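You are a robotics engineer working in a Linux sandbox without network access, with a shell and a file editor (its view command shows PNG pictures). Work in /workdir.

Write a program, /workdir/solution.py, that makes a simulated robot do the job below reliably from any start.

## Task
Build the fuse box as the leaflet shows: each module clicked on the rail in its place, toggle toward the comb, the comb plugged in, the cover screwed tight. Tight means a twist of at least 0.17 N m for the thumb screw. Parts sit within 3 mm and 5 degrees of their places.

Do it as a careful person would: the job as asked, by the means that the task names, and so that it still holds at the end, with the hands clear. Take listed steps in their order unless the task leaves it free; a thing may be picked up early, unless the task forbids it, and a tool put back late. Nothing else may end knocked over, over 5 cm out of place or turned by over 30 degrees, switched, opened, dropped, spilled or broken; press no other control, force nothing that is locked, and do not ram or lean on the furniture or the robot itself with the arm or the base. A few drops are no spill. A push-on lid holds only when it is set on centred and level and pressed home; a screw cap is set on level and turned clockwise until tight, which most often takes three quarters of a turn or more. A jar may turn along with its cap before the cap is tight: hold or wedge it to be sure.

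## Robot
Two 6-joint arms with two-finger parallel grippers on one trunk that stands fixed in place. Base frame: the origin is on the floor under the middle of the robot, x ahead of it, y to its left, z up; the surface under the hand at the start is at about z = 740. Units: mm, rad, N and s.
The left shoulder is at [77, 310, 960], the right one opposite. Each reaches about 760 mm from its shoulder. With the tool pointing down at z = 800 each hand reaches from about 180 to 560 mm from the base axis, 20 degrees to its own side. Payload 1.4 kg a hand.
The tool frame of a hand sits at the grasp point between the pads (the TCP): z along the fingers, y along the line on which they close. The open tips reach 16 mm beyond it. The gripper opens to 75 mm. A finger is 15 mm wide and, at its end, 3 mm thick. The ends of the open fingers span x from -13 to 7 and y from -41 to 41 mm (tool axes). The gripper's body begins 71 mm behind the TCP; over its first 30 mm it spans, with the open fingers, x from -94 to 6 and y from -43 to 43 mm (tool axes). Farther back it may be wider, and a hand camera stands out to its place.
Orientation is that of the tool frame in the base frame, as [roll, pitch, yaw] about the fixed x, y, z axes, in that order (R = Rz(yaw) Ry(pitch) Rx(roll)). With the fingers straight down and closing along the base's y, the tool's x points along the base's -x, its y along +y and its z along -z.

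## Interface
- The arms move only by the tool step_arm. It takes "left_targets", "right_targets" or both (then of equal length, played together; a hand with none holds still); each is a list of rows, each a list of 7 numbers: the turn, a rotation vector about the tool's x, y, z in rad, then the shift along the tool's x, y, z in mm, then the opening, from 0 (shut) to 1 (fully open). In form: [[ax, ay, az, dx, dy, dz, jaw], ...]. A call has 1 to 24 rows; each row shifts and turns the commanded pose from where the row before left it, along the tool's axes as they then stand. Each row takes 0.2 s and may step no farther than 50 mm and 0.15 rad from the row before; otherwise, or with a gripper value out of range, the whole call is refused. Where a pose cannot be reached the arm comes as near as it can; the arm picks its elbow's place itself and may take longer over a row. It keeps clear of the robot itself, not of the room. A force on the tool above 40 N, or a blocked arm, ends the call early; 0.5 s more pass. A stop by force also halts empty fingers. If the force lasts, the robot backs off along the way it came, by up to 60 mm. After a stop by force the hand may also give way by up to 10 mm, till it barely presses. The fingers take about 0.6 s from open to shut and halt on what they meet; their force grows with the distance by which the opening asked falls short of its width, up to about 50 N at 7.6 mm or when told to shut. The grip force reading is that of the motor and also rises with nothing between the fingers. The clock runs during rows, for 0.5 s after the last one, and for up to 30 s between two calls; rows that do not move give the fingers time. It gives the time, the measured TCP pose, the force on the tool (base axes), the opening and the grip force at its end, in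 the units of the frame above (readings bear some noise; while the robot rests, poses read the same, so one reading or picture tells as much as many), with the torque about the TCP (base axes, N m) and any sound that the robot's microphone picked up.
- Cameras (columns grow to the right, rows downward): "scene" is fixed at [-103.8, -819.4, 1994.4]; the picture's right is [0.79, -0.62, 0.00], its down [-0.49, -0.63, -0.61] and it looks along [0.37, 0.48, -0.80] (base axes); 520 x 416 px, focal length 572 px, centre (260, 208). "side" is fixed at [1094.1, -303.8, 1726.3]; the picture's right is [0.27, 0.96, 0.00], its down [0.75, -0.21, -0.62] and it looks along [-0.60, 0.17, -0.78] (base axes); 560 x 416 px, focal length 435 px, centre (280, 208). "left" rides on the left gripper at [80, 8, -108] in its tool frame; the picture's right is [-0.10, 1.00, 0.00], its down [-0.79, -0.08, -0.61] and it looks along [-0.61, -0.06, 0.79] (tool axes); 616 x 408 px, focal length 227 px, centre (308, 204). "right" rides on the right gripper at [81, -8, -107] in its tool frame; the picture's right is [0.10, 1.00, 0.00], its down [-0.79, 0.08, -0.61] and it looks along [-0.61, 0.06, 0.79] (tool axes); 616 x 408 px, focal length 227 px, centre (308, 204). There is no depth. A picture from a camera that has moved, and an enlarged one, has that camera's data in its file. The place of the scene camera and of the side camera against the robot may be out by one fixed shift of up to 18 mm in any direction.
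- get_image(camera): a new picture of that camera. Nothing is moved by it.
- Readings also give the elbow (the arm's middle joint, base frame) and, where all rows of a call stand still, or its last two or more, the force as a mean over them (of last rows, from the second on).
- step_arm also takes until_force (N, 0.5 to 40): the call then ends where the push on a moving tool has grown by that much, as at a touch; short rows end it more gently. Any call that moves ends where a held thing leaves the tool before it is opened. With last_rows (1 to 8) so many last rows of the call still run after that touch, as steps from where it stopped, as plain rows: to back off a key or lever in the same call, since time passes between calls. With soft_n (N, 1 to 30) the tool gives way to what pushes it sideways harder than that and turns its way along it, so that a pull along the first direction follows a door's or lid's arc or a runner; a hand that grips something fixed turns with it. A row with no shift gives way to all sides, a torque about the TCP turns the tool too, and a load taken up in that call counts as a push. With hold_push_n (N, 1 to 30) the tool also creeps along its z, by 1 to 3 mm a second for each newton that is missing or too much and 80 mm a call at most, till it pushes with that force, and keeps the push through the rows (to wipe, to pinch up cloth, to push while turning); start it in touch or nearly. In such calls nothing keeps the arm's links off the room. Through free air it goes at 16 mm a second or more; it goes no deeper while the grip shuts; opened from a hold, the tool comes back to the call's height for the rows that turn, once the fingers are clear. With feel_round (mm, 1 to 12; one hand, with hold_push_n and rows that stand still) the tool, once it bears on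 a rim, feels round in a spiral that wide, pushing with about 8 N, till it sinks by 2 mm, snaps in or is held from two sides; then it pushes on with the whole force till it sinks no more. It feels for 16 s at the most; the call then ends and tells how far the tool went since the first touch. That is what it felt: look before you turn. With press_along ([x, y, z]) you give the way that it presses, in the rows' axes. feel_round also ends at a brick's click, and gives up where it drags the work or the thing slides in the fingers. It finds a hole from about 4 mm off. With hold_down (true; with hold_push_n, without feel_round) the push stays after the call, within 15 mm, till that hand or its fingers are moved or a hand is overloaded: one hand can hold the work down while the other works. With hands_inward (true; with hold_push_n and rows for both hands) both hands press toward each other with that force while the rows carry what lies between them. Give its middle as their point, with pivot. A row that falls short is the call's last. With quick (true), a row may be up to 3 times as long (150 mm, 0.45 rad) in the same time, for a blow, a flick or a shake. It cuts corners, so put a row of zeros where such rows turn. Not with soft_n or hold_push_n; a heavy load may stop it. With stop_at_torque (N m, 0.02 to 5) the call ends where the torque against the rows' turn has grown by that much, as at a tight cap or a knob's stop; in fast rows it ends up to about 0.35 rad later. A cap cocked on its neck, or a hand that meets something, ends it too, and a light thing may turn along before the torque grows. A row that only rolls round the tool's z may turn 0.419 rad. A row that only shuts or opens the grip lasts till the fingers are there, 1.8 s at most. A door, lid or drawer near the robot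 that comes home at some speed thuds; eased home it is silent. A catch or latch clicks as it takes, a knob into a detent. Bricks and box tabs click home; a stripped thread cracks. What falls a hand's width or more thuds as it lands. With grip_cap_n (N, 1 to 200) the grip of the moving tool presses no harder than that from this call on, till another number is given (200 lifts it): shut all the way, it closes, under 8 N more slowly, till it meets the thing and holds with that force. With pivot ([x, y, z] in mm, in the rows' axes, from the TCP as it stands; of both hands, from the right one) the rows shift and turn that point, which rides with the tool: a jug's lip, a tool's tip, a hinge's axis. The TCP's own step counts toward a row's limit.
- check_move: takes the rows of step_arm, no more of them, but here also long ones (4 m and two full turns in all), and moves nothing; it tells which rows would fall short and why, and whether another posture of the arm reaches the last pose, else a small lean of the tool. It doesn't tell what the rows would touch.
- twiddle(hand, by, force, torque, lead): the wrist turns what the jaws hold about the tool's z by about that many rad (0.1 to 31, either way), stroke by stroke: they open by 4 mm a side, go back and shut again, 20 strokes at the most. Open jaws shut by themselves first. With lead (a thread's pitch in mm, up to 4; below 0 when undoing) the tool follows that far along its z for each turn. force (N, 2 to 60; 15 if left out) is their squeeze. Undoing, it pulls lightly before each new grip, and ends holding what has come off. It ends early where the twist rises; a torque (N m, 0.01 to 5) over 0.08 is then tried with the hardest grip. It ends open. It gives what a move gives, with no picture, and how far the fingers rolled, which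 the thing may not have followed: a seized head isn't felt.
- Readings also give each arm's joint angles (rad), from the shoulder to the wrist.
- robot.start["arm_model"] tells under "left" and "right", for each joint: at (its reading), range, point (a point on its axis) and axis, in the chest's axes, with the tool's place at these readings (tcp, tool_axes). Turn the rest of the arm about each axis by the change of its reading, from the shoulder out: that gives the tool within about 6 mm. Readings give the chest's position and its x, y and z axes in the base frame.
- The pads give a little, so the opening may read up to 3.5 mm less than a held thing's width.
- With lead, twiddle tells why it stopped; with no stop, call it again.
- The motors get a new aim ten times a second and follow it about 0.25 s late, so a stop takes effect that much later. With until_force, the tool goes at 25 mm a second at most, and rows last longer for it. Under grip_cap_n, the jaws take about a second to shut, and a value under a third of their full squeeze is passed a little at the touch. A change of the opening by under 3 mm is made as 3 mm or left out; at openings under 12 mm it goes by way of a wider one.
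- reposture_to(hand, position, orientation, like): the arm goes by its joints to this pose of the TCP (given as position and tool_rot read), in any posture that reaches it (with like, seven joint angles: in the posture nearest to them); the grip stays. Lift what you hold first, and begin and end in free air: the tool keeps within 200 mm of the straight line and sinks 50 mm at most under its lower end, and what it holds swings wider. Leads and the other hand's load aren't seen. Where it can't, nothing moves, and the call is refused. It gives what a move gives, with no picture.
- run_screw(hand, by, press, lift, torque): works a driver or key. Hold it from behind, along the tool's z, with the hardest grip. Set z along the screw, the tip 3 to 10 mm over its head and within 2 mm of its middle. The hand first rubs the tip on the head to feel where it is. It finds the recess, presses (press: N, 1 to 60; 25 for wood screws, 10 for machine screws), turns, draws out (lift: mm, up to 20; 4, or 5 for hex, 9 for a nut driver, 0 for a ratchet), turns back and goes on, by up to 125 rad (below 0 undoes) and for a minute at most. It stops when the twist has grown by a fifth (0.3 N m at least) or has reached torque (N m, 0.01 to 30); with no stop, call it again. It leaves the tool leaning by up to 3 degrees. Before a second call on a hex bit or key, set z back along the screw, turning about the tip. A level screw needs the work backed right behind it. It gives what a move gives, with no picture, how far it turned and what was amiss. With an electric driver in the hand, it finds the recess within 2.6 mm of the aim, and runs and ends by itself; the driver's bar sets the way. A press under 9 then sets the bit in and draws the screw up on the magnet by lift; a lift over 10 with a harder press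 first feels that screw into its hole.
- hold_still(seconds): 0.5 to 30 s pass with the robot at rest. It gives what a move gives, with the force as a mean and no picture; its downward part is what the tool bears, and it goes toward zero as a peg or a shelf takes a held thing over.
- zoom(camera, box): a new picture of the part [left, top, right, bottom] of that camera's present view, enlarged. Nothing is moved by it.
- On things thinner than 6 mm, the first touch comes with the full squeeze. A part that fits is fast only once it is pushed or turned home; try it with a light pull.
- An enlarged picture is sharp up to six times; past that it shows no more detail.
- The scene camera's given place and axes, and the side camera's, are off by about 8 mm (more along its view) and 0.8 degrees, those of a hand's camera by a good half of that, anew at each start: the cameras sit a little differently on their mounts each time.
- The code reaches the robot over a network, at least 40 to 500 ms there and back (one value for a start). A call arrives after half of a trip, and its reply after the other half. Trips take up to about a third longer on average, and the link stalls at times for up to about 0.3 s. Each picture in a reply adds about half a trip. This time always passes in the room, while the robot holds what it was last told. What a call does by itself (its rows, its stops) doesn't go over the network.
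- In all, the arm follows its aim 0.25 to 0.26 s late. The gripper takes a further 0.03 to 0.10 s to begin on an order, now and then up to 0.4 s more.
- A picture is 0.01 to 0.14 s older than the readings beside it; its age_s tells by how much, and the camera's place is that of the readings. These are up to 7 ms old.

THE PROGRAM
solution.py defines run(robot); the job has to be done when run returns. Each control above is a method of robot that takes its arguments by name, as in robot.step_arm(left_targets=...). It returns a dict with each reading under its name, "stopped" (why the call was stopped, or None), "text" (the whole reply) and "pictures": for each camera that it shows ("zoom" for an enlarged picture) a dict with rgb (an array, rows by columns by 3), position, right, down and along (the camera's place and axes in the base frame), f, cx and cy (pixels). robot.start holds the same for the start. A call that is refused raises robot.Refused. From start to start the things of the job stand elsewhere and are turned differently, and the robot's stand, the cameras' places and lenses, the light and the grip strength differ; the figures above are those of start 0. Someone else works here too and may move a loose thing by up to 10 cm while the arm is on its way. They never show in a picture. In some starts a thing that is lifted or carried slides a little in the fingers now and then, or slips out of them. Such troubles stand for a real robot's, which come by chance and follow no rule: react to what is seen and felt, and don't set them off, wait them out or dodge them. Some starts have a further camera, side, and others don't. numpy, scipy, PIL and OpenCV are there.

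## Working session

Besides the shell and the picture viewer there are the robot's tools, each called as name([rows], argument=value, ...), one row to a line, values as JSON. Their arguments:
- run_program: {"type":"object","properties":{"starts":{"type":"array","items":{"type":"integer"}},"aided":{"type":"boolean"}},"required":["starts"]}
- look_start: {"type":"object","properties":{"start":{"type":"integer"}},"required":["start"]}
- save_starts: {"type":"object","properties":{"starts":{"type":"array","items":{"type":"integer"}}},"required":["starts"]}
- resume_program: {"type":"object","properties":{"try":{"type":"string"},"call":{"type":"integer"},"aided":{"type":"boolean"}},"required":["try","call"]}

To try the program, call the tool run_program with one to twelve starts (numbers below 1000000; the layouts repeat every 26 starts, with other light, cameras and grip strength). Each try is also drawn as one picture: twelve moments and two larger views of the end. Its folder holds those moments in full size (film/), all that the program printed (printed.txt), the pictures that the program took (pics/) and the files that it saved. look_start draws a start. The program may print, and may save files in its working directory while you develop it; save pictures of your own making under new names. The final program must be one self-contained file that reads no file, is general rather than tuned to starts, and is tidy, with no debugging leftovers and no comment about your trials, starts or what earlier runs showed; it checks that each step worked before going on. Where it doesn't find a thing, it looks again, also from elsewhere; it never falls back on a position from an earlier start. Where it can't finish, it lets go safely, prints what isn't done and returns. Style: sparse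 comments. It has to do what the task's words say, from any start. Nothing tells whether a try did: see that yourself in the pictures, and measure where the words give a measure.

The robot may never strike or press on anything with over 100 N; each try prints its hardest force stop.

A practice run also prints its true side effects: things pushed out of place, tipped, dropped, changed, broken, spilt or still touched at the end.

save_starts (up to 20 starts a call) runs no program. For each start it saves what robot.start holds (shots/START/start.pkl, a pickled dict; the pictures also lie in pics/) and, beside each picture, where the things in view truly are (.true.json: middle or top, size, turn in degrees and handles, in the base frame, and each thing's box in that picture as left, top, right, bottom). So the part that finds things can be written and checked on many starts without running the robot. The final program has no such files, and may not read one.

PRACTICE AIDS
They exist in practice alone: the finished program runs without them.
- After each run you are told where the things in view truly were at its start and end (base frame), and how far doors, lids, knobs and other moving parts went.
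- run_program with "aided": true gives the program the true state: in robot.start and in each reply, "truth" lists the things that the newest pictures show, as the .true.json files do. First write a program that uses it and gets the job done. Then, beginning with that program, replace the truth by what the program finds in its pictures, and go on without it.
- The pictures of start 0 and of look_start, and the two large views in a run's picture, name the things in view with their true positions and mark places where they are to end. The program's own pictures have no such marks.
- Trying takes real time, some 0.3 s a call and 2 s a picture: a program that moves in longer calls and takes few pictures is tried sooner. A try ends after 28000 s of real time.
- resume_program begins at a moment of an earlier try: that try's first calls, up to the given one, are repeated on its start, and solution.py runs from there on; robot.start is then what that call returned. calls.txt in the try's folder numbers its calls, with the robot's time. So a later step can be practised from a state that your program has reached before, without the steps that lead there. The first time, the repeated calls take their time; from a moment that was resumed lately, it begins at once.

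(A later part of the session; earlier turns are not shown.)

```bash
cd /workdir/w/src; cat b_shape.py c_models.py
```

```text
from a_geom import *

# ---------------------------------------------------------------- solid models

# Paint: chroma (red-green, yellow-blue), the share of it left in glare, and the range of brightness.
PAINTS = {
    "white": (-0.08, -0.09, -0.2, 45, 999),
    "black": (-0.07, -0.12, -0.2, 0, 160),
    "steel": (0.0, 0.0, 0.0, 0, 999),
    "wood": (0.10, 0.27, 0.5, 25, 999),
    "blue": (-0.23, -0.52, 0.3, 30, 999),
    "green": (-0.56, 0.27, 0.3, 30, 999),
    "red": (0.72, 0.36, 0.5, 40, 999),
    "orange": (0.40, 0.53, 0.65, 40, 999),
    "yellow": (0.13, 0.68, 0.5, 40, 999),
    "copper": (0.46, 0.46, 0.6, 25, 999),
    "any": (0.0, 0.0, 0.0, 0, 999),
}
PAINT = {name: k for k, name in enumerate(PAINTS)}
PAINT_TABLE = np.array(list(PAINTS.values()), np.float32)
ANY = PAINT["any"]


def chroma(rgb):
    r, g, b = rgb[..., 0], rgb[..., 1], rgb[..., 2]
    top = np.maximum(np.maximum(r, g), b)
    return (r - g) / (top + 20), ((r + g) / 2 - b) / (top + 20), top


def likeness(rgb, paint):
    """How well colours agree with paints, from 0 to 1."""
    u, v, top = chroma(rgb)
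    pu, pv, least, low, high = np.moveaxis(PAINT_TABLE[paint], -1, 0)
    share = np.clip((u * pu + v * pv) / (pu * pu + pv * pv + 1e-6), least, 1.25)
    off = ((u - share * pu) ** 2 + (v - share * pv) ** 2) / 0.11 ** 2
    off = off + (np.maximum(np.maximum(low - top, top - high), 0) / 30) ** 2
    glare = np.where((top > 245) & (high > 245), 0.5, 0.0)
    return np.where(paint == ANY, 1.0, np.maximum(1 / (1 + off * off), glare))


class Solid:
    """A convex piece. Flat marks are seen but not bumped into; plain pieces show no edges."""

    def __init__(self, corners, paint, flat=False, plain=False):
        self.corners = np.array(corners, float)
        self.paint, self.flat, self.plain = PAINT[paint], flat, plain
        hull = ConvexHull(self.corners)
        faces = hull.equations
        self.planes = faces[np.sort(np.unique(np.round(faces, 4) + 0.0, axis=0, return_index=True)[1])]
        self.edges = []
        for i, others in enumerate(hull.neighbors):
            for k, j in enumerate(others):
                if i < j and faces[i, :3] @ faces[j, :3] < 0.99999 and not plain:
                    a, b = self.corners[np.delete(hull.simplices[i], k)]
                    self.edges.append((a, b, faces[i, :3], faces[j, :3]))

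    def moved(self, T):
        return Solid(apply(T, self.corners), list(PAINTS)[self.paint], self.flat, self.plain)


def block(x, y, z, paint, **kind):
    x, y, z = (np.array([-v, v]) if np.isscalar(v) else v for v in (x, y, z))
    return Solid(list(itertools.product(x, y, z)), paint, **kind)


def ring(radius):
    sides = 12 if radius < 5 else 20
    t = np.arange(sides) * 2 * math.pi / sides
    return np.column_stack([np.cos(t), np.sin(t), 0 * t]) * radius * 3 / (2 + math.cos(math.pi / sides))


def drum(a, b, radius, paint, **kind):
    rim = ring(radius) @ swing(Z, unit(np.subtract(b, a))).T
    return Solid(np.vstack([rim + a, rim + b]), paint, **kind)


def spot(p, normal, radius, paint):
    return drum(np.array(p) - 0.6 * normal, np.array(p) + 0.04 * normal, radius, paint, flat=True)


def label(x, y, z, paint):
    return block(x, y, (z - 0.6, z + 0.04), paint, flat=True)


def frame(x, y, inner_x, inner_y, z, paint):
    return [block(x, (y[0], inner_y[0]), z, paint), block(x, (inner_y[1], y[1]), z, paint),
            block((x[0], inner_x[0]), inner_y, z, paint), block((inner_x[1], x[1]), inner_y, z, paint)]


def span(middle, width):
    return middle - width / 2, middle + width / 2


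class Shape:
    """A union of convex solids."""

    def __init__(self, solids):
        self.solids = solids
        self.planes = np.vstack([s.planes for s in solids])
        counts = [len(s.planes) for s in solids]
        self.first = np.cumsum([0] + counts[:-1])
        self.owner = np.repeat(np.arange(len(solids)), counts)
        self.paints = np.array([s.paint for s in solids])
        self.edges = np.array([e for s in solids for e in s.edges]).reshape(-1, 4, 3)
        self.corners = np.vstack([s.corners for s in solids if not s.flat])
        self.low, self.high = self.corners.min(axis=0), self.corners.max(axis=0)
        self.middle = (self.low + self.high) / 2
        self.radius = float(np.linalg.norm(self.corners - self.middle, axis=1).max())
        self.bulk = Shape([s for s in solids if not s.flat]) if any(s.flat for s in solids) else self
        self._skin = None

    def cast(self, eye, rays, swell=0.0, faces=False):
        """Inverse depth of the first hit of each ray (0 for none), with its paint and normal if asked."""
        away = swell - self.planes[:, 3] - self.planes[:, :3] @ eye
        away[np.abs(away) < 1e-3] = 1e-3
        w = (self.planes[:, :3] / away[:, None]).astype(np.float32) @ rays.T.astype(np.float32)
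        back = (away > 0)[:, None]
        entries = np.where(back, np.float32(1e6), w)
        near = np.minimum.reduceat(entries, self.first, axis=0)
        far = np.maximum.reduceat(np.where(back, w, np.float32(0)), self.first, axis=0)
        near = np.where(near > np.maximum(far, 0), near, 0)
        solid = near.argmax(axis=0)
        depth = near[solid, np.arange(len(rays))]
        if not faces:
            return depth
        plane = ((entries == depth) & (self.owner[:, None] == solid)).argmax(axis=0)
        return depth, np.where(depth > 0, self.paints[solid], -1), self.planes[plane, :3]

    def distance(self, points, enough):
        """A lower bound of the signed distance of points from the shape, up to what is enough."""
        out, bulk = np.full(len(points), float(enough)), self.bulk
        near = np.all((points > self.low - enough) & (points < self.high + enough), axis=1)
        if near.any():
            d = bulk.planes[:, :3].astype(np.float32) @ points[near].T.astype(np.float32) + bulk.planes[:, 3:].astype(np.float32)
            out[near] = np.minimum(np.maximum.reduceat(d, bulk.first, axis=0).min(axis=0), enough)
        return out

    @property
    def skin(self):
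        """Points along all edges."""
        if self._skin is None:
            step = max(5.0, self.radius / 14)
            points = np.vstack([np.linspace(a, b, int(np.linalg.norm(b - a) / step) + 2) for a, b, _, _ in self.bulk.edges])
            self._skin = points[np.unique(np.round(points / 2.5), axis=0, return_index=True)[1]]
        return self._skin


def clearance(bodies, others, enough=25.0):
    """The least distance between two sets of placed shapes."""
    least = enough
    for (shape, T, *_), (other, U, *_) in itertools.product(bodies, others):
        M = inv(U) @ T
        middle = apply(M, shape.middle)
        if np.linalg.norm(middle - np.clip(middle, other.low, other.high)) < shape.radius + least:
            least = min(other.distance(apply(M, shape.skin), least).min(), shape.distance(apply(inv(M), other.skin), least).min())
    return least
from b_shape import *

# ---------------------------------------------------------------- the things of the job
# Each is modelled as it sits in the finished box: x along the rail, y toward the bars, z up.

BASE, FLOOR, SEAT, RAIL_Y, RAIL_TOP, PITCH = 17.4, 22.0, 23.0, -12.0, 29.5, 18.0
WALL_TOP, POST_X, POST_TOP, LID = 43.7, 110.0, 89.5, 91.2
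SOCKET_X, SOCKET_Y, SOCKET_TOP = 46.0, 58.0, 30.2
SHOULDER, NOSE, PIN_Y, PIN, PIN_HOLE = 50.0, 72.0, -31.5, 9.0, 8.0
COVER_TOP, RIB_TOP, RIBS_Y = 54.5, 72.5, (-59.0, 35.0)
BOARD, SHAFT = 12.0, 14.0
RATINGS = ("orange", "blue", "blue", "yellow", "yellow", "red")


def box_shape():
    s = [block(149.8, 105, (0, BASE), "wood"), block(126.8, 81.8, (BASE, FLOOR), "white", plain=True),
         block(84.7, span(RAIL_Y, 34.6), (FLOOR, RAIL_TOP), "steel")]
    s += frame((-130, 130), (-85, 85), (-126.8, 126.8), (-81.8, 81.8), (BASE, WALL_TOP), "white")
    for e, colour in ((-1, "blue"), (1, "green")):
        inner = span(e * SOCKET_X, 70.6), span(SOCKET_Y, 12.4)
        s += [drum((e * POST_X, 0, FLOOR), (e * POST_X, 0, POST_TOP), 8.2, "white"), spot((e * POST_X, 0, POST_TOP), Z, 2.9, "any"),
              block(span(e * 76.3, 7.6), span(RAIL_Y, 30), (RAIL_TOP, 43.6), "black"),
              block(*inner, (FLOOR - 0.5, FLOOR + 0.1), colour, flat=True, plain=True)]
        s += frame(span(e * SOCKET_X, 77), span(SOCKET_Y, 18.7), *inner, (FLOOR, SOCKET_TOP), "white")
    s += [label(span((k - 1.5) * PITCH, 16.8), span(38.5, 15), FLOOR + 0.4, c) for k, c in enumerate(RATINGS)]
    s += [label(span(k * PITCH, 0.8), span(RAIL_Y, 33.6), RAIL_TOP, "black") for k in range(-2, 4)]
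    return Shape(s)


def module_shape(width, colour):
    w, hole = width / 2, (width - 17.5) / 2
    return Shape([block(w, 41, (7.4, SHOULDER), "white"), block(w, (-41, -17.9), (0, 7.4), "white"),
                  block(w, (17.9, 41), (0, 7.4), "white"), block(w - 0.2, 22.4, (SHOULDER, NOSE), colour),
                  block(w - 3.4, (-14.2, -7.5), (NOSE, 79.2), "black"), label(w - 1.8, (-17, 1), NOSE, "black"),
                  spot((hole, PIN_Y, SHOULDER), Z, 3.5, "black"), spot((hole, 32, SHOULDER), Z, 3.0, "steel")])


def bar_shape(colour):
    s = [block(35, 5.95, (0, 28), colour)]
    for x in (np.arange(6) - 2.5) * 11.1:
        s += [spot((x, 0, 28), Z, 3.0, "any")] + [spot((x, e * 5.95, 18.6), e * Y, 2.5, "black") for e in (-1, 1)]
    return Shape(s)


def comb_shape():
    pins = [drum((k * PITCH, 0, 0.15), (k * PITCH, 0, PIN), 2.1, "copper") for k in range(-3, 4)]
    return Shape([block(60.6, (-14.2, 3.6), (PIN, 12), "copper"), block(60.6, (-14.2, -7.6), (12, 23.75), "black")] + pins)


def cover_shape():
    s = frame((-134, 134), (-89, 89), (-131, 131), (-86, 86), (0, COVER_TOP), "white")
    s += frame((-131, 131), (-86, 86), (-72.9, 72.9), span(RAIL_Y, 46.6), (COVER_TOP - 2.4, COVER_TOP), "white")
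    s += [block(73.5, span(y, 6.2), (COVER_TOP, RIB_TOP), "white") for y in RIBS_Y]
    s += [spot((e * POST_X, 0, COVER_TOP), Z, 3.2, "black") for e in (-1, 1)]
    sign = [(-100, 47.5), (-70, 47.5), (-85, 73.3)]
    s.append(Solid([(x, y, COVER_TOP + z) for x, y in sign for z in (-0.6, 0.04)], "yellow", flat=True))
    return Shape(s)


BOX, COMB, COVER = box_shape(), comb_shape(), cover_shape()
WINDOW = block(73, span(RAIL_Y, 47), (COVER_TOP - 3, COVER_TOP), "any").corners
MODULE = module_shape(35.4, "white")
BREAKERS = {colour: module_shape(17.5, colour) for colour in RATINGS}
BARS = {colour: bar_shape(colour) for colour in ("blue", "green")}
SCREW = Shape([Solid(np.vstack([ring(r) + z * Z for z, r in ((18, 11.9), (19.1, 12.8), (28.9, 12.8), (30, 11.9))]), "black"),
               drum((0, 0, SHAFT), (0, 0, 18), 5.8, "black"), drum((0, 0, 0), (0, 0, SHAFT), 2.0, "steel")])

BREAKER_BOARD = Shape([block(105, 145, (0, BOARD), "wood")] + [block(span(x, 4), span(22, 70), (12, 18), "wood") for x in (-76.5, -34)])
COVER_BOARD = Shape([block(140, 145, (0, BOARD), "wood"), block((-97, -85), (3, 133), (12, 28), "wood")]
                    + [drum((-100, y, 12), (-100, y, 28), 8, "wood") for y in (-60, -120)]
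                    + [block((-107, -103), span(y, 12), (12, 24), "wood") for y in (37, 91)])

FINGER_LEVELS = ((16, 4.5, -3, 0.4, 2.6), (14, 6.5, -5.2, 0, 2.9), (-13.3, 6.9, -30.3, 0.7, 7.5),
                 (-45, 6.6, -60, 2.9, 21), (-63, 7, -93, 3, 23))
FINGERS = {}


def fingers(width, wider=None):
    """Both fingers at an opening, or all the room that they take between two openings, in the tool frame."""
    key = shut, wide = round(width * 2) / 4, round(min(75, width if wider is None else wider) * 2) / 4
    if key not in FINGERS:
        rings = [[(x, y, z) for x in (front, back) for y in (inner + shut, outer + max(shut, wide))]
                 for z, front, back, inner, outer in FINGER_LEVELS]
        FINGERS[key] = Shape([Solid(np.array(a + b) * [1, e, 1], "black") for a, b in zip(rings, rings[1:]) for e in (-1, 1)])
    return FINGERS[key]


PALM = Shape([block((-94, 9), 52, (-84, -58), "black"), drum((-44, 0, -84), (-44, 0, -200), 34, "black")])
HAND = Shape(PALM.solids + [block((0, 104), 30, (-140, -100), "black")])
FOREARM = Shape([drum((0, 0, -20), (0, 0, 275), 48, "white")])
WRIST = Shape([drum((0, 0, -20), (0, 0, 90), 46, "black")])
BACKDROP = Shape([block((785, 900), 1200, (TABLE, 1300), "any")])
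TRUNK = Shape([block((-100, 182), 432, (780, 880), "black"), block((-100, 60), 70, (880, 1600), "black")]
              + [block((0, 135), span(y, 130), (880, 1030), "black") for y in (-300, 300)])
```

```bash
cd /workdir/w/src; cat d_fit.py
```

```text
from b_shape import *

# ---------------------------------------------------------------- pictures and model fitting

class Guess:
    """A pose under estimation, with its prior. Without a spread it is held fixed."""

    def __init__(self, T, mm=None, deg=None, about=(0, 0, 0), start=None):
        self.T, self.prior, self.about = (T if start is None else start).copy(), T.copy(), np.array(about, float)
        self.weight = None
        if mm is not None:
            spread = np.concatenate([np.broadcast_to(mm, 3), np.broadcast_to(deg, 3) * DEG])
            self.weight = np.diag(1 / spread ** 2)

    def centre(self):
        return apply(self.T, self.about)

    def offset(self):
        return np.concatenate([self.centre() - apply(self.prior, self.about), rotvec(self.T[:3, :3] @ self.prior[:3, :3].T)])

    def nudge(self, d):
        self.T = shift(*d[:3]) @ turn(d[3:], self.centre()) @ self.T


def camera_pose(picture):
    R = np.column_stack([picture["right"], picture["down"], picture["along"]]).astype(float)
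    u, _, vt = np.linalg.svd(R)
    return pose(picture["position"], u @ vt)


def find_blobs(image, paint):
    u, v, top = chroma(image)
    if paint in ("black", "white"):
        small = cv2.resize(image, None, fx=0.25, fy=0.25, interpolation=cv2.INTER_AREA).clip(0, 255).astype(np.uint8)
        around = cv2.resize(cv2.medianBlur(small, 41), image.shape[1::-1]).astype(np.float32) + 10
        if paint == "black":
            masks = [(top < share * around.max(axis=2)) & (v < tint) for share, tint in ((0.6, 0.12), (0.8, 0.02))]
        else:
            masks = [(image[..., 2] > share * around[..., 2]) & (np.hypot(u, v) < 0.13) for share in (1.0, 1.3)]
    else:
        pu, pv = PAINTS[paint][:2]
        size = math.hypot(pu, pv)
        share, off = (u * pu + v * pv) / size ** 2, np.abs(u * pv - v * pu) / size
        masks = [(share > least) & (off < 0.04 + 0.14 * share) & (top > 45) for least in (0.55, 0.75)]
    found = []
    for mask in masks:
        mask = cv2.morphologyEx(mask.astype(np.uint8), cv2.MORPH_CLOSE, np.ones((3, 3)))
        _, _, stats, middles = cv2.connectedComponentsWithStats(cv2.morphologyEx(mask, cv2.MORPH_OPEN, np.ones((2, 2))))
        found += [(2 * middle, 4.0 * area) for middle, area in zip(middles[1:], stats[1:, 4]) if area > 10]
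    return found


class View:
    """A picture with the estimate of the pose that it was taken from."""

    def __init__(self, picture, eye, gains=1.0):
        self.f, self.c = float(picture["f"]), np.array([picture["cx"], picture["cy"]]) - 0.5
        self.rgb = np.asarray(picture["rgb"])
        self.size = np.array(self.rgb.shape[1::-1])
        self.eye, self.riders = eye, []
        self.balance(gains)

    def balance(self, gains):
        self.gains, self._levels, self._blobs = np.float32(gains), [], {}

    def blobs(self, paint):
        """Patches of a paint: the middle and the area of each, in pixels."""
        if paint not in self._blobs:
            self._blobs[paint] = find_blobs(self.level(1).astype(np.float32), paint)
        return self._blobs[paint]

    def level(self, k):
        if not self._levels:
            raw = self.rgb.astype(np.float32)
            glare = np.clip((raw.min(axis=2, keepdims=True) - 215) / 30, 0, 1)
            raw *= self.gains + glare * (1 - self.gains)
            self._levels.append(cv2.convertScaleAbs(cv2.GaussianBlur(raw, (0, 0), 0.6)))
        while len(self._levels) <= k:
            self._levels.append(cv2.pyrDown(self._levels[-1]))
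        return self._levels[k]

    def sample(self, uv, k=0):
        flat = (uv / 2 ** k).reshape(len(uv), -1, 2).astype(np.float32)
        out = cv2.remap(self.level(k), flat, None, cv2.INTER_LINEAR, borderMode=cv2.BORDER_REPLICATE)
        return out.reshape(*uv.shape[:-1], 3).astype(np.float32)

    def pixels(self, local):
        return local[..., :2] / np.maximum(local[..., 2:], 1e-3) * self.f + self.c

    def project(self, points):
        return self.pixels(apply(inv(self.eye.T), points))

    def rays(self, uv):
        uv = np.asarray(uv, float)
        return np.concatenate([(uv - self.c) / self.f, np.ones((*uv.shape[:-1], 1))], axis=-1)

    def on_level(self, uv, height):
        d = self.rays(uv) @ self.eye.T[:3, :3].T
        return self.eye.T[:3, 3] + d * (height - self.eye.T[2, 3]) / np.minimum(d[..., 2:], -1e-3)

    def scale(self, point):
        """Pixels per mm at a point."""
        return self.f / max(apply(inv(self.eye.T), point)[2], 40.0)

    def inside(self, uv, border=3):
        return np.all((uv > border) & (uv < self.size - 1 - border), axis=-1)

    def hidden(self, local, others):
        """Which points (camera frame) lie behind other shapes."""
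        out = np.zeros(len(local), bool)
        if not len(local):
            return out
        C = inv(self.eye.T)
        directions = local / np.linalg.norm(local, axis=1, keepdims=True)
        for shape, T, swell in self.riders + [(s, C @ T, w) for s, T, w in others]:
            middle = apply(T, shape.middle)
            reach, radius = np.linalg.norm(middle), shape.radius + 2 * swell
            near = ~out
            if reach > radius:
                near &= directions @ middle > math.sqrt(reach ** 2 - radius ** 2)
            if near.any():
                back = inv(T)
                out[near] = shape.bulk.cast(back[:3, 3], local[near] @ back[:3, :3].T, swell) > 1
        return out


class Outline:
    """The points of a shape's edges that a view should show, with the paints on both sides."""

    def __init__(self, view, shape, T, others=(), k=0, most=260):
        M = inv(view.eye.T) @ T
        back = inv(M)
        eye = back[:3, 3]
        a, b, n1, n2 = np.moveaxis(shape.edges, 1, 0)
        front1, front2 = np.sum((eye - a) * n1, axis=1) > 0, np.sum((eye - a) * n2, axis=1) > 0
        smooth = np.sum(n1 * n2, axis=1) > 0.7
        index = np.flatnonzero(np.where(smooth, front1 ^ front2, front1 | front2))
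        a, b = a[index], b[index]
        depth = np.maximum(apply(M, (a + b) / 2)[:, 2], 90)
        length = np.linalg.norm((b - a) @ M[:2, :3].T, axis=1) * view.f / depth
        ends = np.cumsum(length)
        at = np.arange(0.5, ends[-1], max(3.0 * 2 ** k, ends[-1] / (30 * most)))
        which = np.searchsorted(ends, at)
        share = 1 - (ends[which] - at) / length[which]
        points = a[which] + share[:, None] * (b - a)[which]
        local = apply(M, points)
        framed = np.flatnonzero((local[:, 2] > 30) & view.inside(view.pixels(local)))
        self.count = 0
        if not len(framed):
            return
        for budget in (int(2.2 * most), 8 * most):
            keep = framed[np.linspace(0, len(framed) - 1, min(len(framed), budget)).astype(int)]
            keep = keep[shape.cast(eye, points[keep] - eye) < 1 + 0.35 / local[keep, 2]]
            facing = len(keep)
            keep = keep[~view.hidden(local[keep], others)]
            if len(keep) > most / 2 or budget >= len(framed):
                break
        if not len(keep):
            return
        uv = view.pixels(local[keep])
        along = view.pixels(local[keep] + 1e-3 * (b - a)[which[keep]] @ M[:3, :3].T) - uv
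        normal = along[:, ::-1] * [1, -1] / (np.linalg.norm(along, axis=1, keepdims=True) + 1e-12)
        side = 2.0 * 2 ** k * normal
        _, paint, faces = shape.cast(eye, view.rays(np.vstack([uv - side, uv + side])) @ back[:3, :3].T, faces=True)
        paint, faces = paint.reshape(2, -1), faces.reshape(2, -1, 3)
        same = paint[0] == paint[1]
        good = ~same | ((np.sum(faces[0] * faces[1], axis=1) < 0.75) & (paint[0] >= 0))
        self.shown = len(keep) / facing
        keep = keep[good]
        self.count = len(keep)
        self.points, self.uv, self.normal, self.paint = points[keep], uv[good], normal[good], paint[:, good]
        self.edge, self.share = index[which[keep]], share[keep]
        lit = (faces[1] - faces[0])[good] @ T[2, :3]
        self.lighter = np.where(same[good] & (np.abs(lit) > 0.6), np.sign(lit), 0)
        black = (self.paint == PAINT["black"]).astype(int)
        self.lighter = np.where(same[good], self.lighter, black[0] - black[1])

    def measure(self, view, k, reach):
        """Edges found along each normal: their offsets in pixels and how well each fits."""
        step = 2 ** k
        s = np.arange(-reach - 2, reach + 3) * step
        line = self.uv[:, None] + s[None, :, None] * self.normal[:, None]
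        along = 1.3 * step * (self.normal[:, ::-1] * [1, -1])[:, None]
        before, on, after = view.sample(line - along, k), view.sample(line, k), view.sample(line + along, k)
        colour = (before + on + after) / 3
        rise = colour[:, 2:] - colour[:, :-2]
        noise = 5 + 0.045 * colour[:, 1:-1].mean(axis=2)
        across = np.sqrt(np.mean(rise ** 2, axis=2) + 2 * np.var(rise, axis=2))
        lengthwise = np.sqrt(np.mean((after - before)[:, 2:-2] ** 2, axis=2))
        left, mid, right = across[:, :-2], across[:, 1:-1], across[:, 2:]
        self.offsets = s[2:-2] + step * np.clip(0.5 * (left - right) / np.minimum(left - 2 * mid + right, -1e-3), -0.5, 0.5)
        fit = ((mid >= left) & (mid > right)) * mid ** 2 / (mid ** 2 + noise[:, 1:-1] ** 2 + 2 * lengthwise ** 2)
        fit *= np.where(rise[:, 1:-1].sum(axis=2) * self.lighter[:, None] < 0, 0.35, 1.0)
        sides = colour[:, :-4], colour[:, 4:]
        for own, other in ((0, 1), (1, 0)):
            paint = np.where(self.paint[own] < 0, ANY, self.paint[own])[:, None]
            fit *= 0.2 + 0.8 * likeness(sides[own], paint)
            tinted = (self.paint[other] != self.paint[own])[:, None] & (PAINT_TABLE[paint, 2] > 0)
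            fit *= np.where(tinted, 1 - 0.5 * likeness(sides[other], paint), 1.0)
        self.fits = fit * view.inside(line[:, 2:-2], 1)

    def score(self, width=1.2):
        return float(np.max(self.fits * np.exp(-0.5 * (self.offsets / width) ** 2), axis=1).mean())


def edge_slopes(view, outline, world):
    """Change of each edge offset (pixels) with a shift of its point in the base frame."""
    local = apply(inv(view.eye.T), world)
    n = outline.normal
    slope = np.column_stack([n, -np.sum(n * local[:, :2], axis=1) / local[:, 2]]) * view.f / local[:, 2:]
    return slope @ view.eye.T[:3, :3].T


def fit(sights, mm, least=0.0):
    """Adjusts the poses of shapes and cameras so that model edges meet picture edges.

    sights: (view, shape, guess, shapes in the way); mm: how far off the edges may be at first."""
    free = list({id(g): g for view, _, guess, _ in sights for g in (guess, view.eye) if g.weight is not None}.values())
    column = {id(g): slice(6 * i, 6 * i + 6) for i, g in enumerate(free)}
    scales = [view.scale(apply(guess.T, shape.middle)) for view, shape, guess, _ in sights]
    information = np.zeros((6 * len(free),) * 2)
    while True:
        last = mm * max(scales) < 3.5 or mm <= least
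        terms = []
        for (view, shape, guess, others), scale in zip(sights, scales):
            pixels = max(mm * scale, 2.0)
            k = int(np.clip(math.ceil(math.log2(pixels / 9)), 0, 2))
            outline = Outline(view, shape, guess.T, others, k, 260 + 4 * len(shape.solids))
            if outline.count < 4:
                continue
            outline.measure(view, k, min(14, math.ceil(pixels / 2 ** k) + 1))
            world = apply(guess.T, outline.points)
            slope = edge_slopes(view, outline, world)
            J = np.zeros((outline.count, 6 * len(free)))
            for g, sign in ((guess, 1), (view.eye, -1)):
                if g.weight is not None:
                    J[:, column[id(g)]] = sign * np.hstack([slope, np.cross(world - g.centre(), slope)])
            terms.append((outline, J, pixels, 2 ** k))
        prior, pull = np.zeros_like(information), np.zeros(6 * len(free))
        for g in free:
            prior[column[id(g)], column[id(g)]] = g.weight
            pull[column[id(g)]] = -g.weight @ g.offset()
        d = np.zeros(6 * len(free))
        for share in (0.6, 0.6, 0.45, 0.45, 0.33, 0.33, 0.25, 0.25):
            information, target = prior.copy(), pull.copy()
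            for outline, J, pixels, step in terms:
                width = max(share * pixels, 0.6 * step)
                w = outline.fits * np.exp(-0.5 * ((outline.offsets - (J @ d)[:, None]) / width) ** 2)
                total = w.sum(axis=1) + 1e-9
                weight = total / (total + 0.2) / (2 * width + 0.3) ** 2
                information += J.T @ (J * weight[:, None])
                target += J.T @ (weight * (w * outline.offsets).sum(axis=1) / total)
            d = np.linalg.solve(information, target)
        for g in free:
            g.nudge(d[column[id(g)]])
        if last:
            break
        mm *= 0.45
    if free:
        covariance = np.linalg.inv(information)
        for g in free:
            g.covariance = covariance[column[id(g)], column[id(g)]]


def agreement(view, shape, T, others=()):
    """How well a view shows a shape at a pose (0 to 1), and on how many edge points that rests."""
    outline = Outline(view, shape, T, others)
    if outline.count < 6:
        return 0.0, 0
    outline.measure(view, 0, 3)
    return outline.score(max(1.1, 0.35 * view.scale(apply(T, shape.middle)))), outline.count


class Finder:
    """Slides shapes over a picture, to find poses that are too far off for fitting."""

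    BINS = 8

    def __init__(self, view, shape, middle, mm):
        scale = view.scale(middle)
        self.view, self.shape, self.mm = view, shape, mm
        self.k = k = int(np.clip(round(math.log2(scale * np.clip(max(shape.radius / 24, mm / 25), 0.9, 4.5))), 0, 3))
        image, pad = view.level(k), (1.5 * shape.radius + mm) * scale / 2 ** k + 8
        centre, size = view.project(middle) / 2 ** k, np.array(image.shape[1::-1])
        self.corner = np.clip(centre - pad, 0, size - 8).astype(int)
        (left, top), (right, bottom) = self.corner, np.clip(centre + pad, self.corner + 8, size).astype(int)
        self.image = image[top:bottom, left:right].astype(np.float32)
        gx, gy = cv2.Sobel(self.image, -1, 1, 0, scale=0.25), cv2.Sobel(self.image, -1, 0, 1, scale=0.25)
        xx, yy, xy = (gx * gx).mean(axis=2), (gy * gy).mean(axis=2), (gx * gy).mean(axis=2)
        power = xx + yy + (8 + 0.06 * self.image.mean(axis=2)) ** 2
        self.edges = []
        for a in np.arange(self.BINS) * math.pi / self.BINS:
            c, s = math.cos(a), math.sin(a)
            response = ((c * c * xx + s * s * yy + 2 * c * s * xy) / power) ** 3
            self.edges.append(cv2.GaussianBlur(response.astype(np.float32), (0, 0), 0.9))
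        self.paints = {}

    def paint_map(self, paint):
        if paint not in self.paints:
            self.paints[paint] = likeness(self.image, np.array(paint)).astype(np.float32)
        return self.paints[paint]

    @staticmethod
    def gather(image, uv, reach, blank):
        """Sum of an image over points, for every shift within reach."""
        low, high = uv.min(axis=0) - reach, uv.max(axis=0) + reach + 1
        M = np.float32([[1, 0, -low[0]], [0, 1, -low[1]]])
        part = cv2.warpAffine(image, M, tuple(int(v) for v in high - low), flags=cv2.INTER_NEAREST, borderValue=blank)
        windows = np.lib.stride_tricks.sliding_window_view(part, (2 * reach + 1,) * 2)
        at = uv - low - reach
        return windows[at[:, 1], at[:, 0]].sum(axis=0)

    def slide(self, T, others=()):
        """The best score for shifts of a pose on its level, and the pose that gives it."""
        view, shape, step = self.view, self.shape, 2 ** self.k
        outline = Outline(view, shape, T, others, self.k, most=130)
        if outline.count < 8:
            return 0.0, T
        middle = apply(T, shape.middle)
        reach = int(min(60, self.mm * view.scale(middle) / step + 1))
        uv = outline.uv / step - self.corner
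        bins = np.round(np.arctan2(outline.normal[:, 1], outline.normal[:, 0]) / math.pi * self.BINS).astype(int) % self.BINS
        cells = np.round(uv).astype(int)
        edges = sum(self.gather(self.edges[b], cells[bins == b], reach, 0.15) for b in np.unique(bins)) / outline.count
        paints = outline.paint.ravel()
        sides = np.round(np.vstack([uv - 2 * outline.normal, uv + 2 * outline.normal])).astype(int)
        opposite = outline.paint[::-1].ravel()
        colour, total = 0.0, 1e-9
        for paint in np.unique(paints[(paints >= 0) & (paints != ANY)]):
            own, beside = paints == paint, (opposite == paint) & (paints < 0)
            weight = math.sqrt(own.sum())
            agree = self.gather(self.paint_map(paint), sides[own], reach, 0.3) / own.sum()
            if beside.any():
                agree = agree - 0.5 * self.gather(self.paint_map(paint), sides[beside], reach, 0.3) / own.sum()
            colour, total = colour + weight * agree, total + weight
        score = edges * (0.25 + np.maximum(colour / total, 0))
        row, col = np.unravel_index(score.argmax(), score.shape)
        moved = view.on_level(view.project(middle) + (np.array([col, row]) - reach) * step, middle[2])
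        return float(score[row, col]), shift(*moved - middle) @ T
```

```bash
cd /workdir/w/src; sed -n 1,330p f_scene.py
```

```text
from e_arm import *

# ---------------------------------------------------------------- what is where

ANY_WAY = ([rot(X * a * DEG) @ rot(Y * b * DEG) for a in range(-90, 91, 30) for b in np.linspace(0, 360, 1 + int(11.9 * math.cos(a * DEG)), False)],
           [rot(X * a * DEG) for a in (25, 50, 70, 115, 150)])
LENGTHWISE = (0, -9, 9, -18, 18, -27, 27, -36, 36)  # the cover's long edges fit anywhere along its length


class Thing:
    """mark: a paint that gives it away, where that lies, and its least and greatest area;
    rests: the ways it can lie, as turns about x and y, likeliest first; spins: its symmetry about z;
    twin: the axis of a half turn after which it looks much the same; goal: its place in the box."""

    def __init__(self, name, shape, mark=None, rests=((0, 0),), spins=1, twin=None, goal=None, weight=0.0):
        self.name, self.shape, self.mark, self.goal, self.weight = name, shape, mark, goal, weight
        self.rests = [rot(X * a * DEG) @ rot(Y * b * DEG) for a, b in rests]
        self.spins = [turn(Z * 2 * math.pi * k / spins) for k in range(spins)]
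        self.twin = None if twin is None else turn(twin * math.pi, shape.middle)
        self.T, self.last, self.fast, self.seated, self.shunned = None, None, False, False, []

    def lose(self, T):
        self.T, self.last = None, apply(T, self.shape.middle)

    def turns(self, rest):
        """Distinct orientations in one way of lying, a few millimetres apart."""
        full = 2 * math.pi / (len(self.spins) if abs(rest[2, 2]) > 0.99 else 1)
        steps = math.ceil(full / max(7 * DEG, min(30 * DEG, 9 / self.shape.radius)))
        return [rot(Z * full * k / steps) @ rest for k in range(steps)]

    @property
    def middle(self):
        return apply(self.T, self.shape.middle)

    def resting(self, R, xy, level=TABLE):
        middle = R @ self.shape.middle
        return pose((xy[0] - middle[0], xy[1] - middle[1], level - (self.shape.corners @ R[2]).min()), R)

    def reversal(self, view, T, others=()):
        """How much darker a view is where the part's black pieces would be if it were turned round."""
        if self.twin is None:
            return 0.0
        uv = view.project(apply(T, self.shape.corners))
        grid = np.stack(np.meshgrid(*np.linspace(uv.min(axis=0), uv.max(axis=0), 48).T), axis=-1).reshape(-1, 2)
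        grid = grid[view.inside(grid)]
        if not len(grid):
            return 0.0
        rays, black = view.rays(grid), []
        for U in (T, T @ self.twin):
            back = inv(U) @ view.eye.T
            depth, paint, _ = self.shape.cast(back[:3, 3], rays @ back[:3, :3].T, faces=True)
            black.append((paint == PAINT["black"]) & ~view.hidden(rays / np.maximum(depth, 1e-4)[:, None], others))
        light = view.sample(grid[:, None])[:, 0].max(axis=1) + 15
        own, turned = light[black[0] & ~black[1]], light[black[1] & ~black[0]]
        if min(len(own), len(turned)) < 4:
            return 0.0
        return math.log(np.median(own) / np.median(turned)) * min(1.0, min(len(own), len(turned)) / 25)

    def is_reversed(self, view, T, others=()):
        return self.reversal(view, T, others) > 0.3

    def flattened(self, T):
        """The pose turned to lie flat, if it nearly does."""
        up = max((R[2] @ S[:3, :3] for R in self.rests for S in self.spins), key=lambda v: v @ T[2, :3])
        if angle_between(up, T[2, :3]) > 11 * DEG:
            return None
        return turn(rotvec(swing(T[:3, :3] @ up, Z)), apply(T, self.shape.middle)) @ T


class Calibration:
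    """Kalman filter over the joint offsets and camera tilts of both arms, with the box as the landmark."""

    SPREAD = np.array([15, 30, 30, 40, 30, 40, 6, 6, 6]) / 1000
    JITTER = np.array([1.5, 1.5, 2.0, 2.0, 2.0, 2.0]) / 1000

    def __init__(self, arms, box):
        self.arms, self.box = arms, box
        self.P = np.diag(np.concatenate([self.SPREAD, self.SPREAD, [0, 0, 0]]) ** 2)
        self.forget_box()

    def forget(self, first, spread):
        part = slice(first, first + len(spread))
        self.P[part], self.P[:, part] = 0, 0
        self.P[part, part] = np.diag(spread) ** 2

    def forget_box(self):
        self.forget(18, [80, 80, 0.5])

    def slopes(self, view, point):
        """How a point that is fixed to the camera moves with each unknown of its arm."""
        places, axes, T = view.arm.kin.chain(view.joints + view.arm.offset)
        places, axes = np.vstack([places] + [T[:3, 3]] * 3), np.vstack([axes, T[:3, :3].T])
        return np.vstack([np.cross(axes, point - places).T, axes.T])

    def doubt(self, view, point):
        own = 9 * self.arms.index(view.arm)
        J = self.slopes(view, point)[:3]
        return math.sqrt(np.trace(J @ self.P[own:own + 9, own:own + 9] @ J.T))

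    def correct(self, view, seen, clear):
        """Takes in where a view shows the box. A surprise means that the box has moved or, failing that,
        that the view is misread or, if it is clear, that the arm's offsets are wrong."""
        arm, box, own = view.arm, self.box, 9 * self.arms.index(view.arm)
        relative, about = inv(view.eye.T) @ seen.T, shift(*seen.about)
        self.P[own:own + 6, own:own + 6] += np.eye(6) * 0.0005 ** 2
        offset, mount, place, d = arm.offset, arm.mount, box.T, np.zeros(21)
        for k in range(3):
            T = view.eye.T @ relative @ about
            J, H = self.slopes(view, T[:3, 3]), np.zeros((6, 21))
            H[:, own:own + 9], H[[0, 1, 5], [18, 19, 20]] = -J, 1
            noise = seen.covariance + (J[:, :6] * self.JITTER ** 2) @ J[:, :6].T + np.diag([0.4] * 3 + [0.003] * 3) ** 2
            error = pose_error(T, box.T @ about) + H @ d
            S = np.linalg.inv(H @ self.P @ H.T + noise)
            if k == 0 and error @ S @ error / 6 > 12:
                print("surprise", math.sqrt(error @ S @ error / 6))
                kept = self.P.copy()
                self.forget_box()
                if error @ np.linalg.solve(H @ self.P @ H.T + noise, error) / 6 > 10:
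                    self.P = kept
                    if not clear:
                        return
                    self.forget(own, 2 * self.SPREAD)
                S = np.linalg.inv(H @ self.P @ H.T + noise)
            gain = self.P @ H.T @ S
            d = gain @ error
            arm.offset, arm.mount = offset + d[own:own + 6], turn(d[own + 6:own + 9]) @ mount
            box.T = shift(d[18], d[19]) @ turn(Z * d[20], apply(place, seen.about)) @ place
            arm.aim_view(view)
        other, d = self.arms[1 - own // 9], d[9 - own:18 - own]
        other.offset, other.mount = other.offset + d[:6], turn(d[6:]) @ other.mount
        self.P = self.P - gain @ H @ self.P
        self.P = (self.P + self.P.T) / 2


def levelled(T):
    return pose((*T[:2, 3], TABLE), rot(Z * heading(T[:3, 0])))


def edge_on(view, shape, T):
    """Whether a camera is too low over the cover to tell where it is."""
    return shape is COVER and apply(inv(T), view.eye.T[:3, 3])[2] < COVER_TOP + 30


def shifted_guesses(view, shape, T, mm, turns, others):
    """Poses near T, best first, that a coarse search over shifts and turns suggests."""
    middle = apply(T, shape.middle)
    finder = Finder(view, shape, middle, mm)
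    found = [finder.slide(turn(Z * deg * DEG, middle) @ T, others) for deg in turns]
    return [T for _, T in sorted(found, key=lambda f: -f[0])]


class Scene:
    def __init__(self, robot):
        self.arms = [Arm(robot, "left"), Arm(robot, "right")]
        self.box = Thing("box", BOX)
        self.boards = [Thing("breaker board", BREAKER_BOARD), Thing("cover board", COVER_BOARD)]
        self.bars = [Thing(c + " bar", BARS[c], (c, (0, 0, 18), 250, 3200), ((0, 0), (90, 0), (180, 0), (0, 90)), 2, X,
                           shift(e * SOCKET_X, SOCKET_Y, FLOOR)) for c, e in (("blue", -1), ("green", 1))]
        sides, ends = ((0, 90), (0, -90)), ((90, 0), (-90, 0))
        self.module = Thing("earth leakage module", MODULE, ("white", (0, 0, 32), 1200, 11000), sides + ((0, 0),) + ends,
                            twin=Z, goal=shift(-3 * PITCH, RAIL_Y, SEAT), weight=1.5)
        self.breakers = [Thing(c + " breaker", BREAKERS[c], (c, (0, 0, 66), 100, 2200), ((0, 0),) + sides + ends,
                               twin=Z, goal=shift((k - 1.5) * PITCH, RAIL_Y, SEAT), weight=0.8) for k, c in enumerate(RATINGS)]
        self.comb = Thing("comb", COMB, ("black", (0, -10, 17), 350, 3800), ((90, 0), (0, 0), (-133, 0), (35, 0)),
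                          goal=shift(PITCH / 2, RAIL_Y + PIN_Y, SEAT + SHOULDER - PIN_HOLE))
        self.cover = Thing("cover", COVER, ("yellow", (-85, 56, COVER_TOP), 70, 600),
                           goal=shift(0, 0, LID - COVER_TOP), weight=2.0)
        self.screws = [Thing("thumb screw", SCREW, ("black", (0, 0, 24), 170, 1000), ((0, 0), (180, 0), (90, 0)), 12,
                             goal=shift(e * POST_X, 0, LID - SHAFT)) for e in (-1, 1)]
        self.parts = self.bars + [self.module] + self.breakers + [self.comb, self.cover] + self.screws
        self.things = [self.box] + self.boards + self.parts
        self.calibration = Calibration(self.arms, self.box)
        self.assembly = BOX

    def place_of(self, thing):
        for arm in self.arms:
            if arm.part is thing:
                return arm.T @ arm.grasp
        return self.box.T @ thing.goal if thing.seated else thing.T

    def solids(self, without=(), swell=0.0):
        known = [t for t in self.things if t not in without and self.place_of(t) is not None]
        return [(t.shape, self.place_of(t), swell) for t in known] + [(TRUNK, np.eye(4), swell)]

    def seat(self, thing, seated=True):
        """Counts a part as belonging to the box, by which the box is then seen too."""
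        thing.seated = seated
        solids = BOX.solids + [s.moved(t.goal) for t in self.parts if t.seated for s in t.shape.solids]
        if self.cover.seated:
            solids = [s for s in solids if (np.abs(s.corners).max(axis=0) > (129, 84, LID - 1)).any()]
        self.assembly = Shape(solids)

    def loose(self, swell, without=()):
        return self.solids([self.box, *without] + [t for t in self.parts if t.seated], swell)

    def fit_box(self, view, T, mm, others):
        for reach in (mm, 4):
            guess = Guess(T, 20, 5, BOX.middle)
            fit([(view, self.assembly, guess, others)], reach)
            T = guess.T
        score, count = agreement(view, self.assembly, T, others)
        return score * (count > 60), guess

    def see_box(self, view, mm=6.0, least=0.35):
        """Fits the box in a view and updates the calibration. Returns the box's pose as that view shows it."""
        box, others = self.box, self.loose(2.0)
        best, seen = 0.0, None
        for mm in (max(mm, min(60, 2.5 * self.calibration.doubt(view, box.middle))), 45):
            tries = shifted_guesses(view, self.assembly, box.T, mm, (0, -4, 4), others)[:2] + [box.T] if mm > 9 else [box.T]
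            best, seen = max([(best, seen)] + [self.fit_box(view, T, min(mm, 12), others) for T in tries], key=lambda f: f[0])
            if best > 0.47:
                break
        if best < least:
            print("box not seen", best)
            return None
        relative = inv(view.eye.T) @ seen.T
        print("box", view.arm.name, round(best, 2), "off", pose_error(seen.T, box.T) * [1, 1, 1, 1000, 1000, 1000])
        self.calibration.correct(view, seen, best > 0.5)
        return view.eye.T @ relative

    def ground(self, points, margin=2.0):
        """The height of the table, a board or the box under each point."""
        floor = np.full(len(points), TABLE)
        inner = (COVER.high[:2], LID) if self.cover.seated else (COVER.high[:2] - 4, FLOOR)
        for thing, half, height in [(t, t.shape.high[:2], BOARD) for t in self.boards] + [(self.box, BOX.high[:2], BASE), (self.box, *inner)]:
            if thing.T is not None:
                floor[np.all(np.abs(apply(inv(thing.T), points)[:, :2]) < half - margin, axis=1)] = TABLE + height
        return floor

    def put_on_ground(self, thing):
        points = apply(thing.T, thing.shape.skin)
        sunk = (self.ground(points) - points[:, 2]).max()
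        if abs(sunk) < 6:
            thing.T = shift(z=sunk) @ thing.T

    def sinking(self, thing, T):
        """What counts against the pose of a screw that reaches into the ground: from above, both its ends look alike."""
        if thing.shape is not SCREW:
            return 0.0
        if self.cover.seated and any(gap(self.box.T @ screw.goal @ shift(z=5.5), T)[0] < 5 for screw in self.screws):
            return 0.0
        points = apply(T, SCREW.corners)
        return 0.04 * max(0.0, (self.ground(points, 8) - points[:, 2]).max() - 5)

    def dropped(self, thing, T, eye):
        """The pose moved along the line of sight until it rests on the table or a board."""
        ray, moved = apply(T, thing.shape.middle) - eye, T
        for _ in range(2):
            points = apply(moved, thing.shape.skin)
            floor = self.ground(points, 6) if thing in self.parts else TABLE
            moved = shift(*ray * (floor - points[:, 2]).max() / min(ray[2], -20)) @ moved
        return moved if abs(moved[2, 3] - T[2, 3]) < 18 else T

    def fit_resting(self, view, thing, T, mm, others):
        """Fits a thing that may lean, and takes it to lie flat unless that fits worse."""
        shape, eye, score = thing.shape, view.eye.T[:3, 3], 0.0
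        if thing in self.parts:
            free = Guess(self.dropped(thing, T, eye), (15, 15, 4), (5, 5, 12), shape.middle)
            fit([(view, shape, free, others)], mm)
            score, T, mm = agreement(view, shape, free.T, others)[0] - self.sinking(thing, free.T), free.T, 3
        flat = thing.flattened(T)
        if flat is not None:
            bound = Guess(self.dropped(thing, flat, eye), (15, 15, 2.5), (0.6, 0.6, 12), shape.middle)
            fit([(view, shape, bound, others)], mm)
            flat_score = agreement(view, shape, bound.T, others)[0] - self.sinking(thing, bound.T)
            if flat_score > score - 0.04:
                return flat_score, bound.T
        return score, T

    def fit_leaning(self, view, thing, T, others):
        """Fits a part closely; where it shows poorly, also tries whether it leans on an edge."""
        found = [self.fit_resting(view, thing, T, 3, others)]
        if found[0][0] < 0.55 and thing in self.parts and np.ptp(self.ground(apply(T, thing.shape.corners))) > 0:
            for axis in T[:3, :3].T[np.abs(T[2, :3]) < 0.7]:
                for deg in (-13, 13):
                    score, leaning = self.fit_resting(view, thing, turn(axis * deg * DEG, apply(T, thing.shape.middle)) @ T, 5, others)
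                    found.append((score - 0.04, leaning))
        return max(found, key=lambda f: f[0])

    def track(self, view, thing, mm=6.0):
        """Corrects the pose of a resting thing. Returns how well the view shows it there."""
        others = self.solids([thing], 1.0)
        if edge_on(view, thing.shape, thing.T):
            return 0.5
        tries = [thing.T] + (shifted_guesses(view, thing.shape, thing.T, mm, (0, -10, 10), others)[:2] if mm > 6 else [])
        score, T = max((self.fit_resting(view, thing, T, min(mm, 5), others) for T in tries), key=lambda f: f[0])
        if thing is self.cover:
            score, T = max((self.fit_resting(view, thing, T @ shift(x=x), 5, others) for x in LENGTHWISE), key=lambda f: f[0])
        score, T = self.fit_leaning(view, thing, T, others)
        if thing.is_reversed(view, T, others):
            score, T = self.fit_resting(view, thing, T @ thing.twin, 3, others)
        print("track", thing.name, round(score, 2), pose_error(T, thing.T)[:3], "z", round(apply(T, thing.shape.corners)[:, 2].min(), 1))
        if score > 0.3:
            thing.T = T
        return score

    def track_around(self, view, thing):
        """Corrects the poses of whatever lies close to a thing."""
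        for near in self.boards + self.parts:
            if near is not thing and near.T is not None and self.place_of(near) is near.T:
                if clearance([(near.shape, near.T)], [(thing.shape, thing.T)], 35) < 35:
                    others, shape = self.solids([near], 1.0), near.shape
                    guess = Guess(near.T, (8, 8, 4), (0.4, 0.4, 2), np.clip(apply(inv(near.T), thing.middle), shape.low, shape.high))
                    fit([(view, shape, guess, others)], 11)
                    score, count = agreement(view, shape, guess.T, others)
                    print("around", near.name, score, count, agreement(view, shape, near.T, others)[0], guess.offset()[:3])
                    snap(view, [(shape, guess.T, others)], "around " + near.name)
                    if count > 40 and score > max(0.28, agreement(view, shape, near.T, others)[0] + 0.05):
                        near.T = levelled(guess.T) if near in self.boards else guess.T
                        if near in self.parts:
                            self.put_on_ground(near)

    def see_held(self, view):
        """Corrects the pose of the part in the fingers."""
        arm = view.arm
        shape, own, others = arm.part.shape, copy.copy(view), [(self.assembly, inv(arm.T) @ self.box.T, 0.0)]
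        own.eye = Guess(arm.mount)
        if edge_on(own, shape, arm.grasp):
            return
        before = agreement(own, shape, arm.grasp, others)[0]
        found, by_handle = [(before + 0.035, arm.grasp)], shape is COMB and abs(arm.grasp[1, 1]) > 0.9

        def attempt(T, mm, penalty):
            for reach in (mm, 2):
                guess = Guess(T, (mm, 0.7, mm), (1.5, 1.5 * mm, 1.5), apply(inv(T), (0, 0, 6)))
                if shape is SCREW:  # too little of it shows to tell its distance
                    ray = unit(guess.centre() - arm.mount[:3, 3])
                    guess.weight[:3, :3] += np.outer(ray, ray) / 0.25 ** 2
                if by_handle:  # seen from above, its height and lean do not show
                    guess.weight[:3, :3] += np.outer(T[:3, 2], T[:3, 2]) / 0.01 ** 2
```

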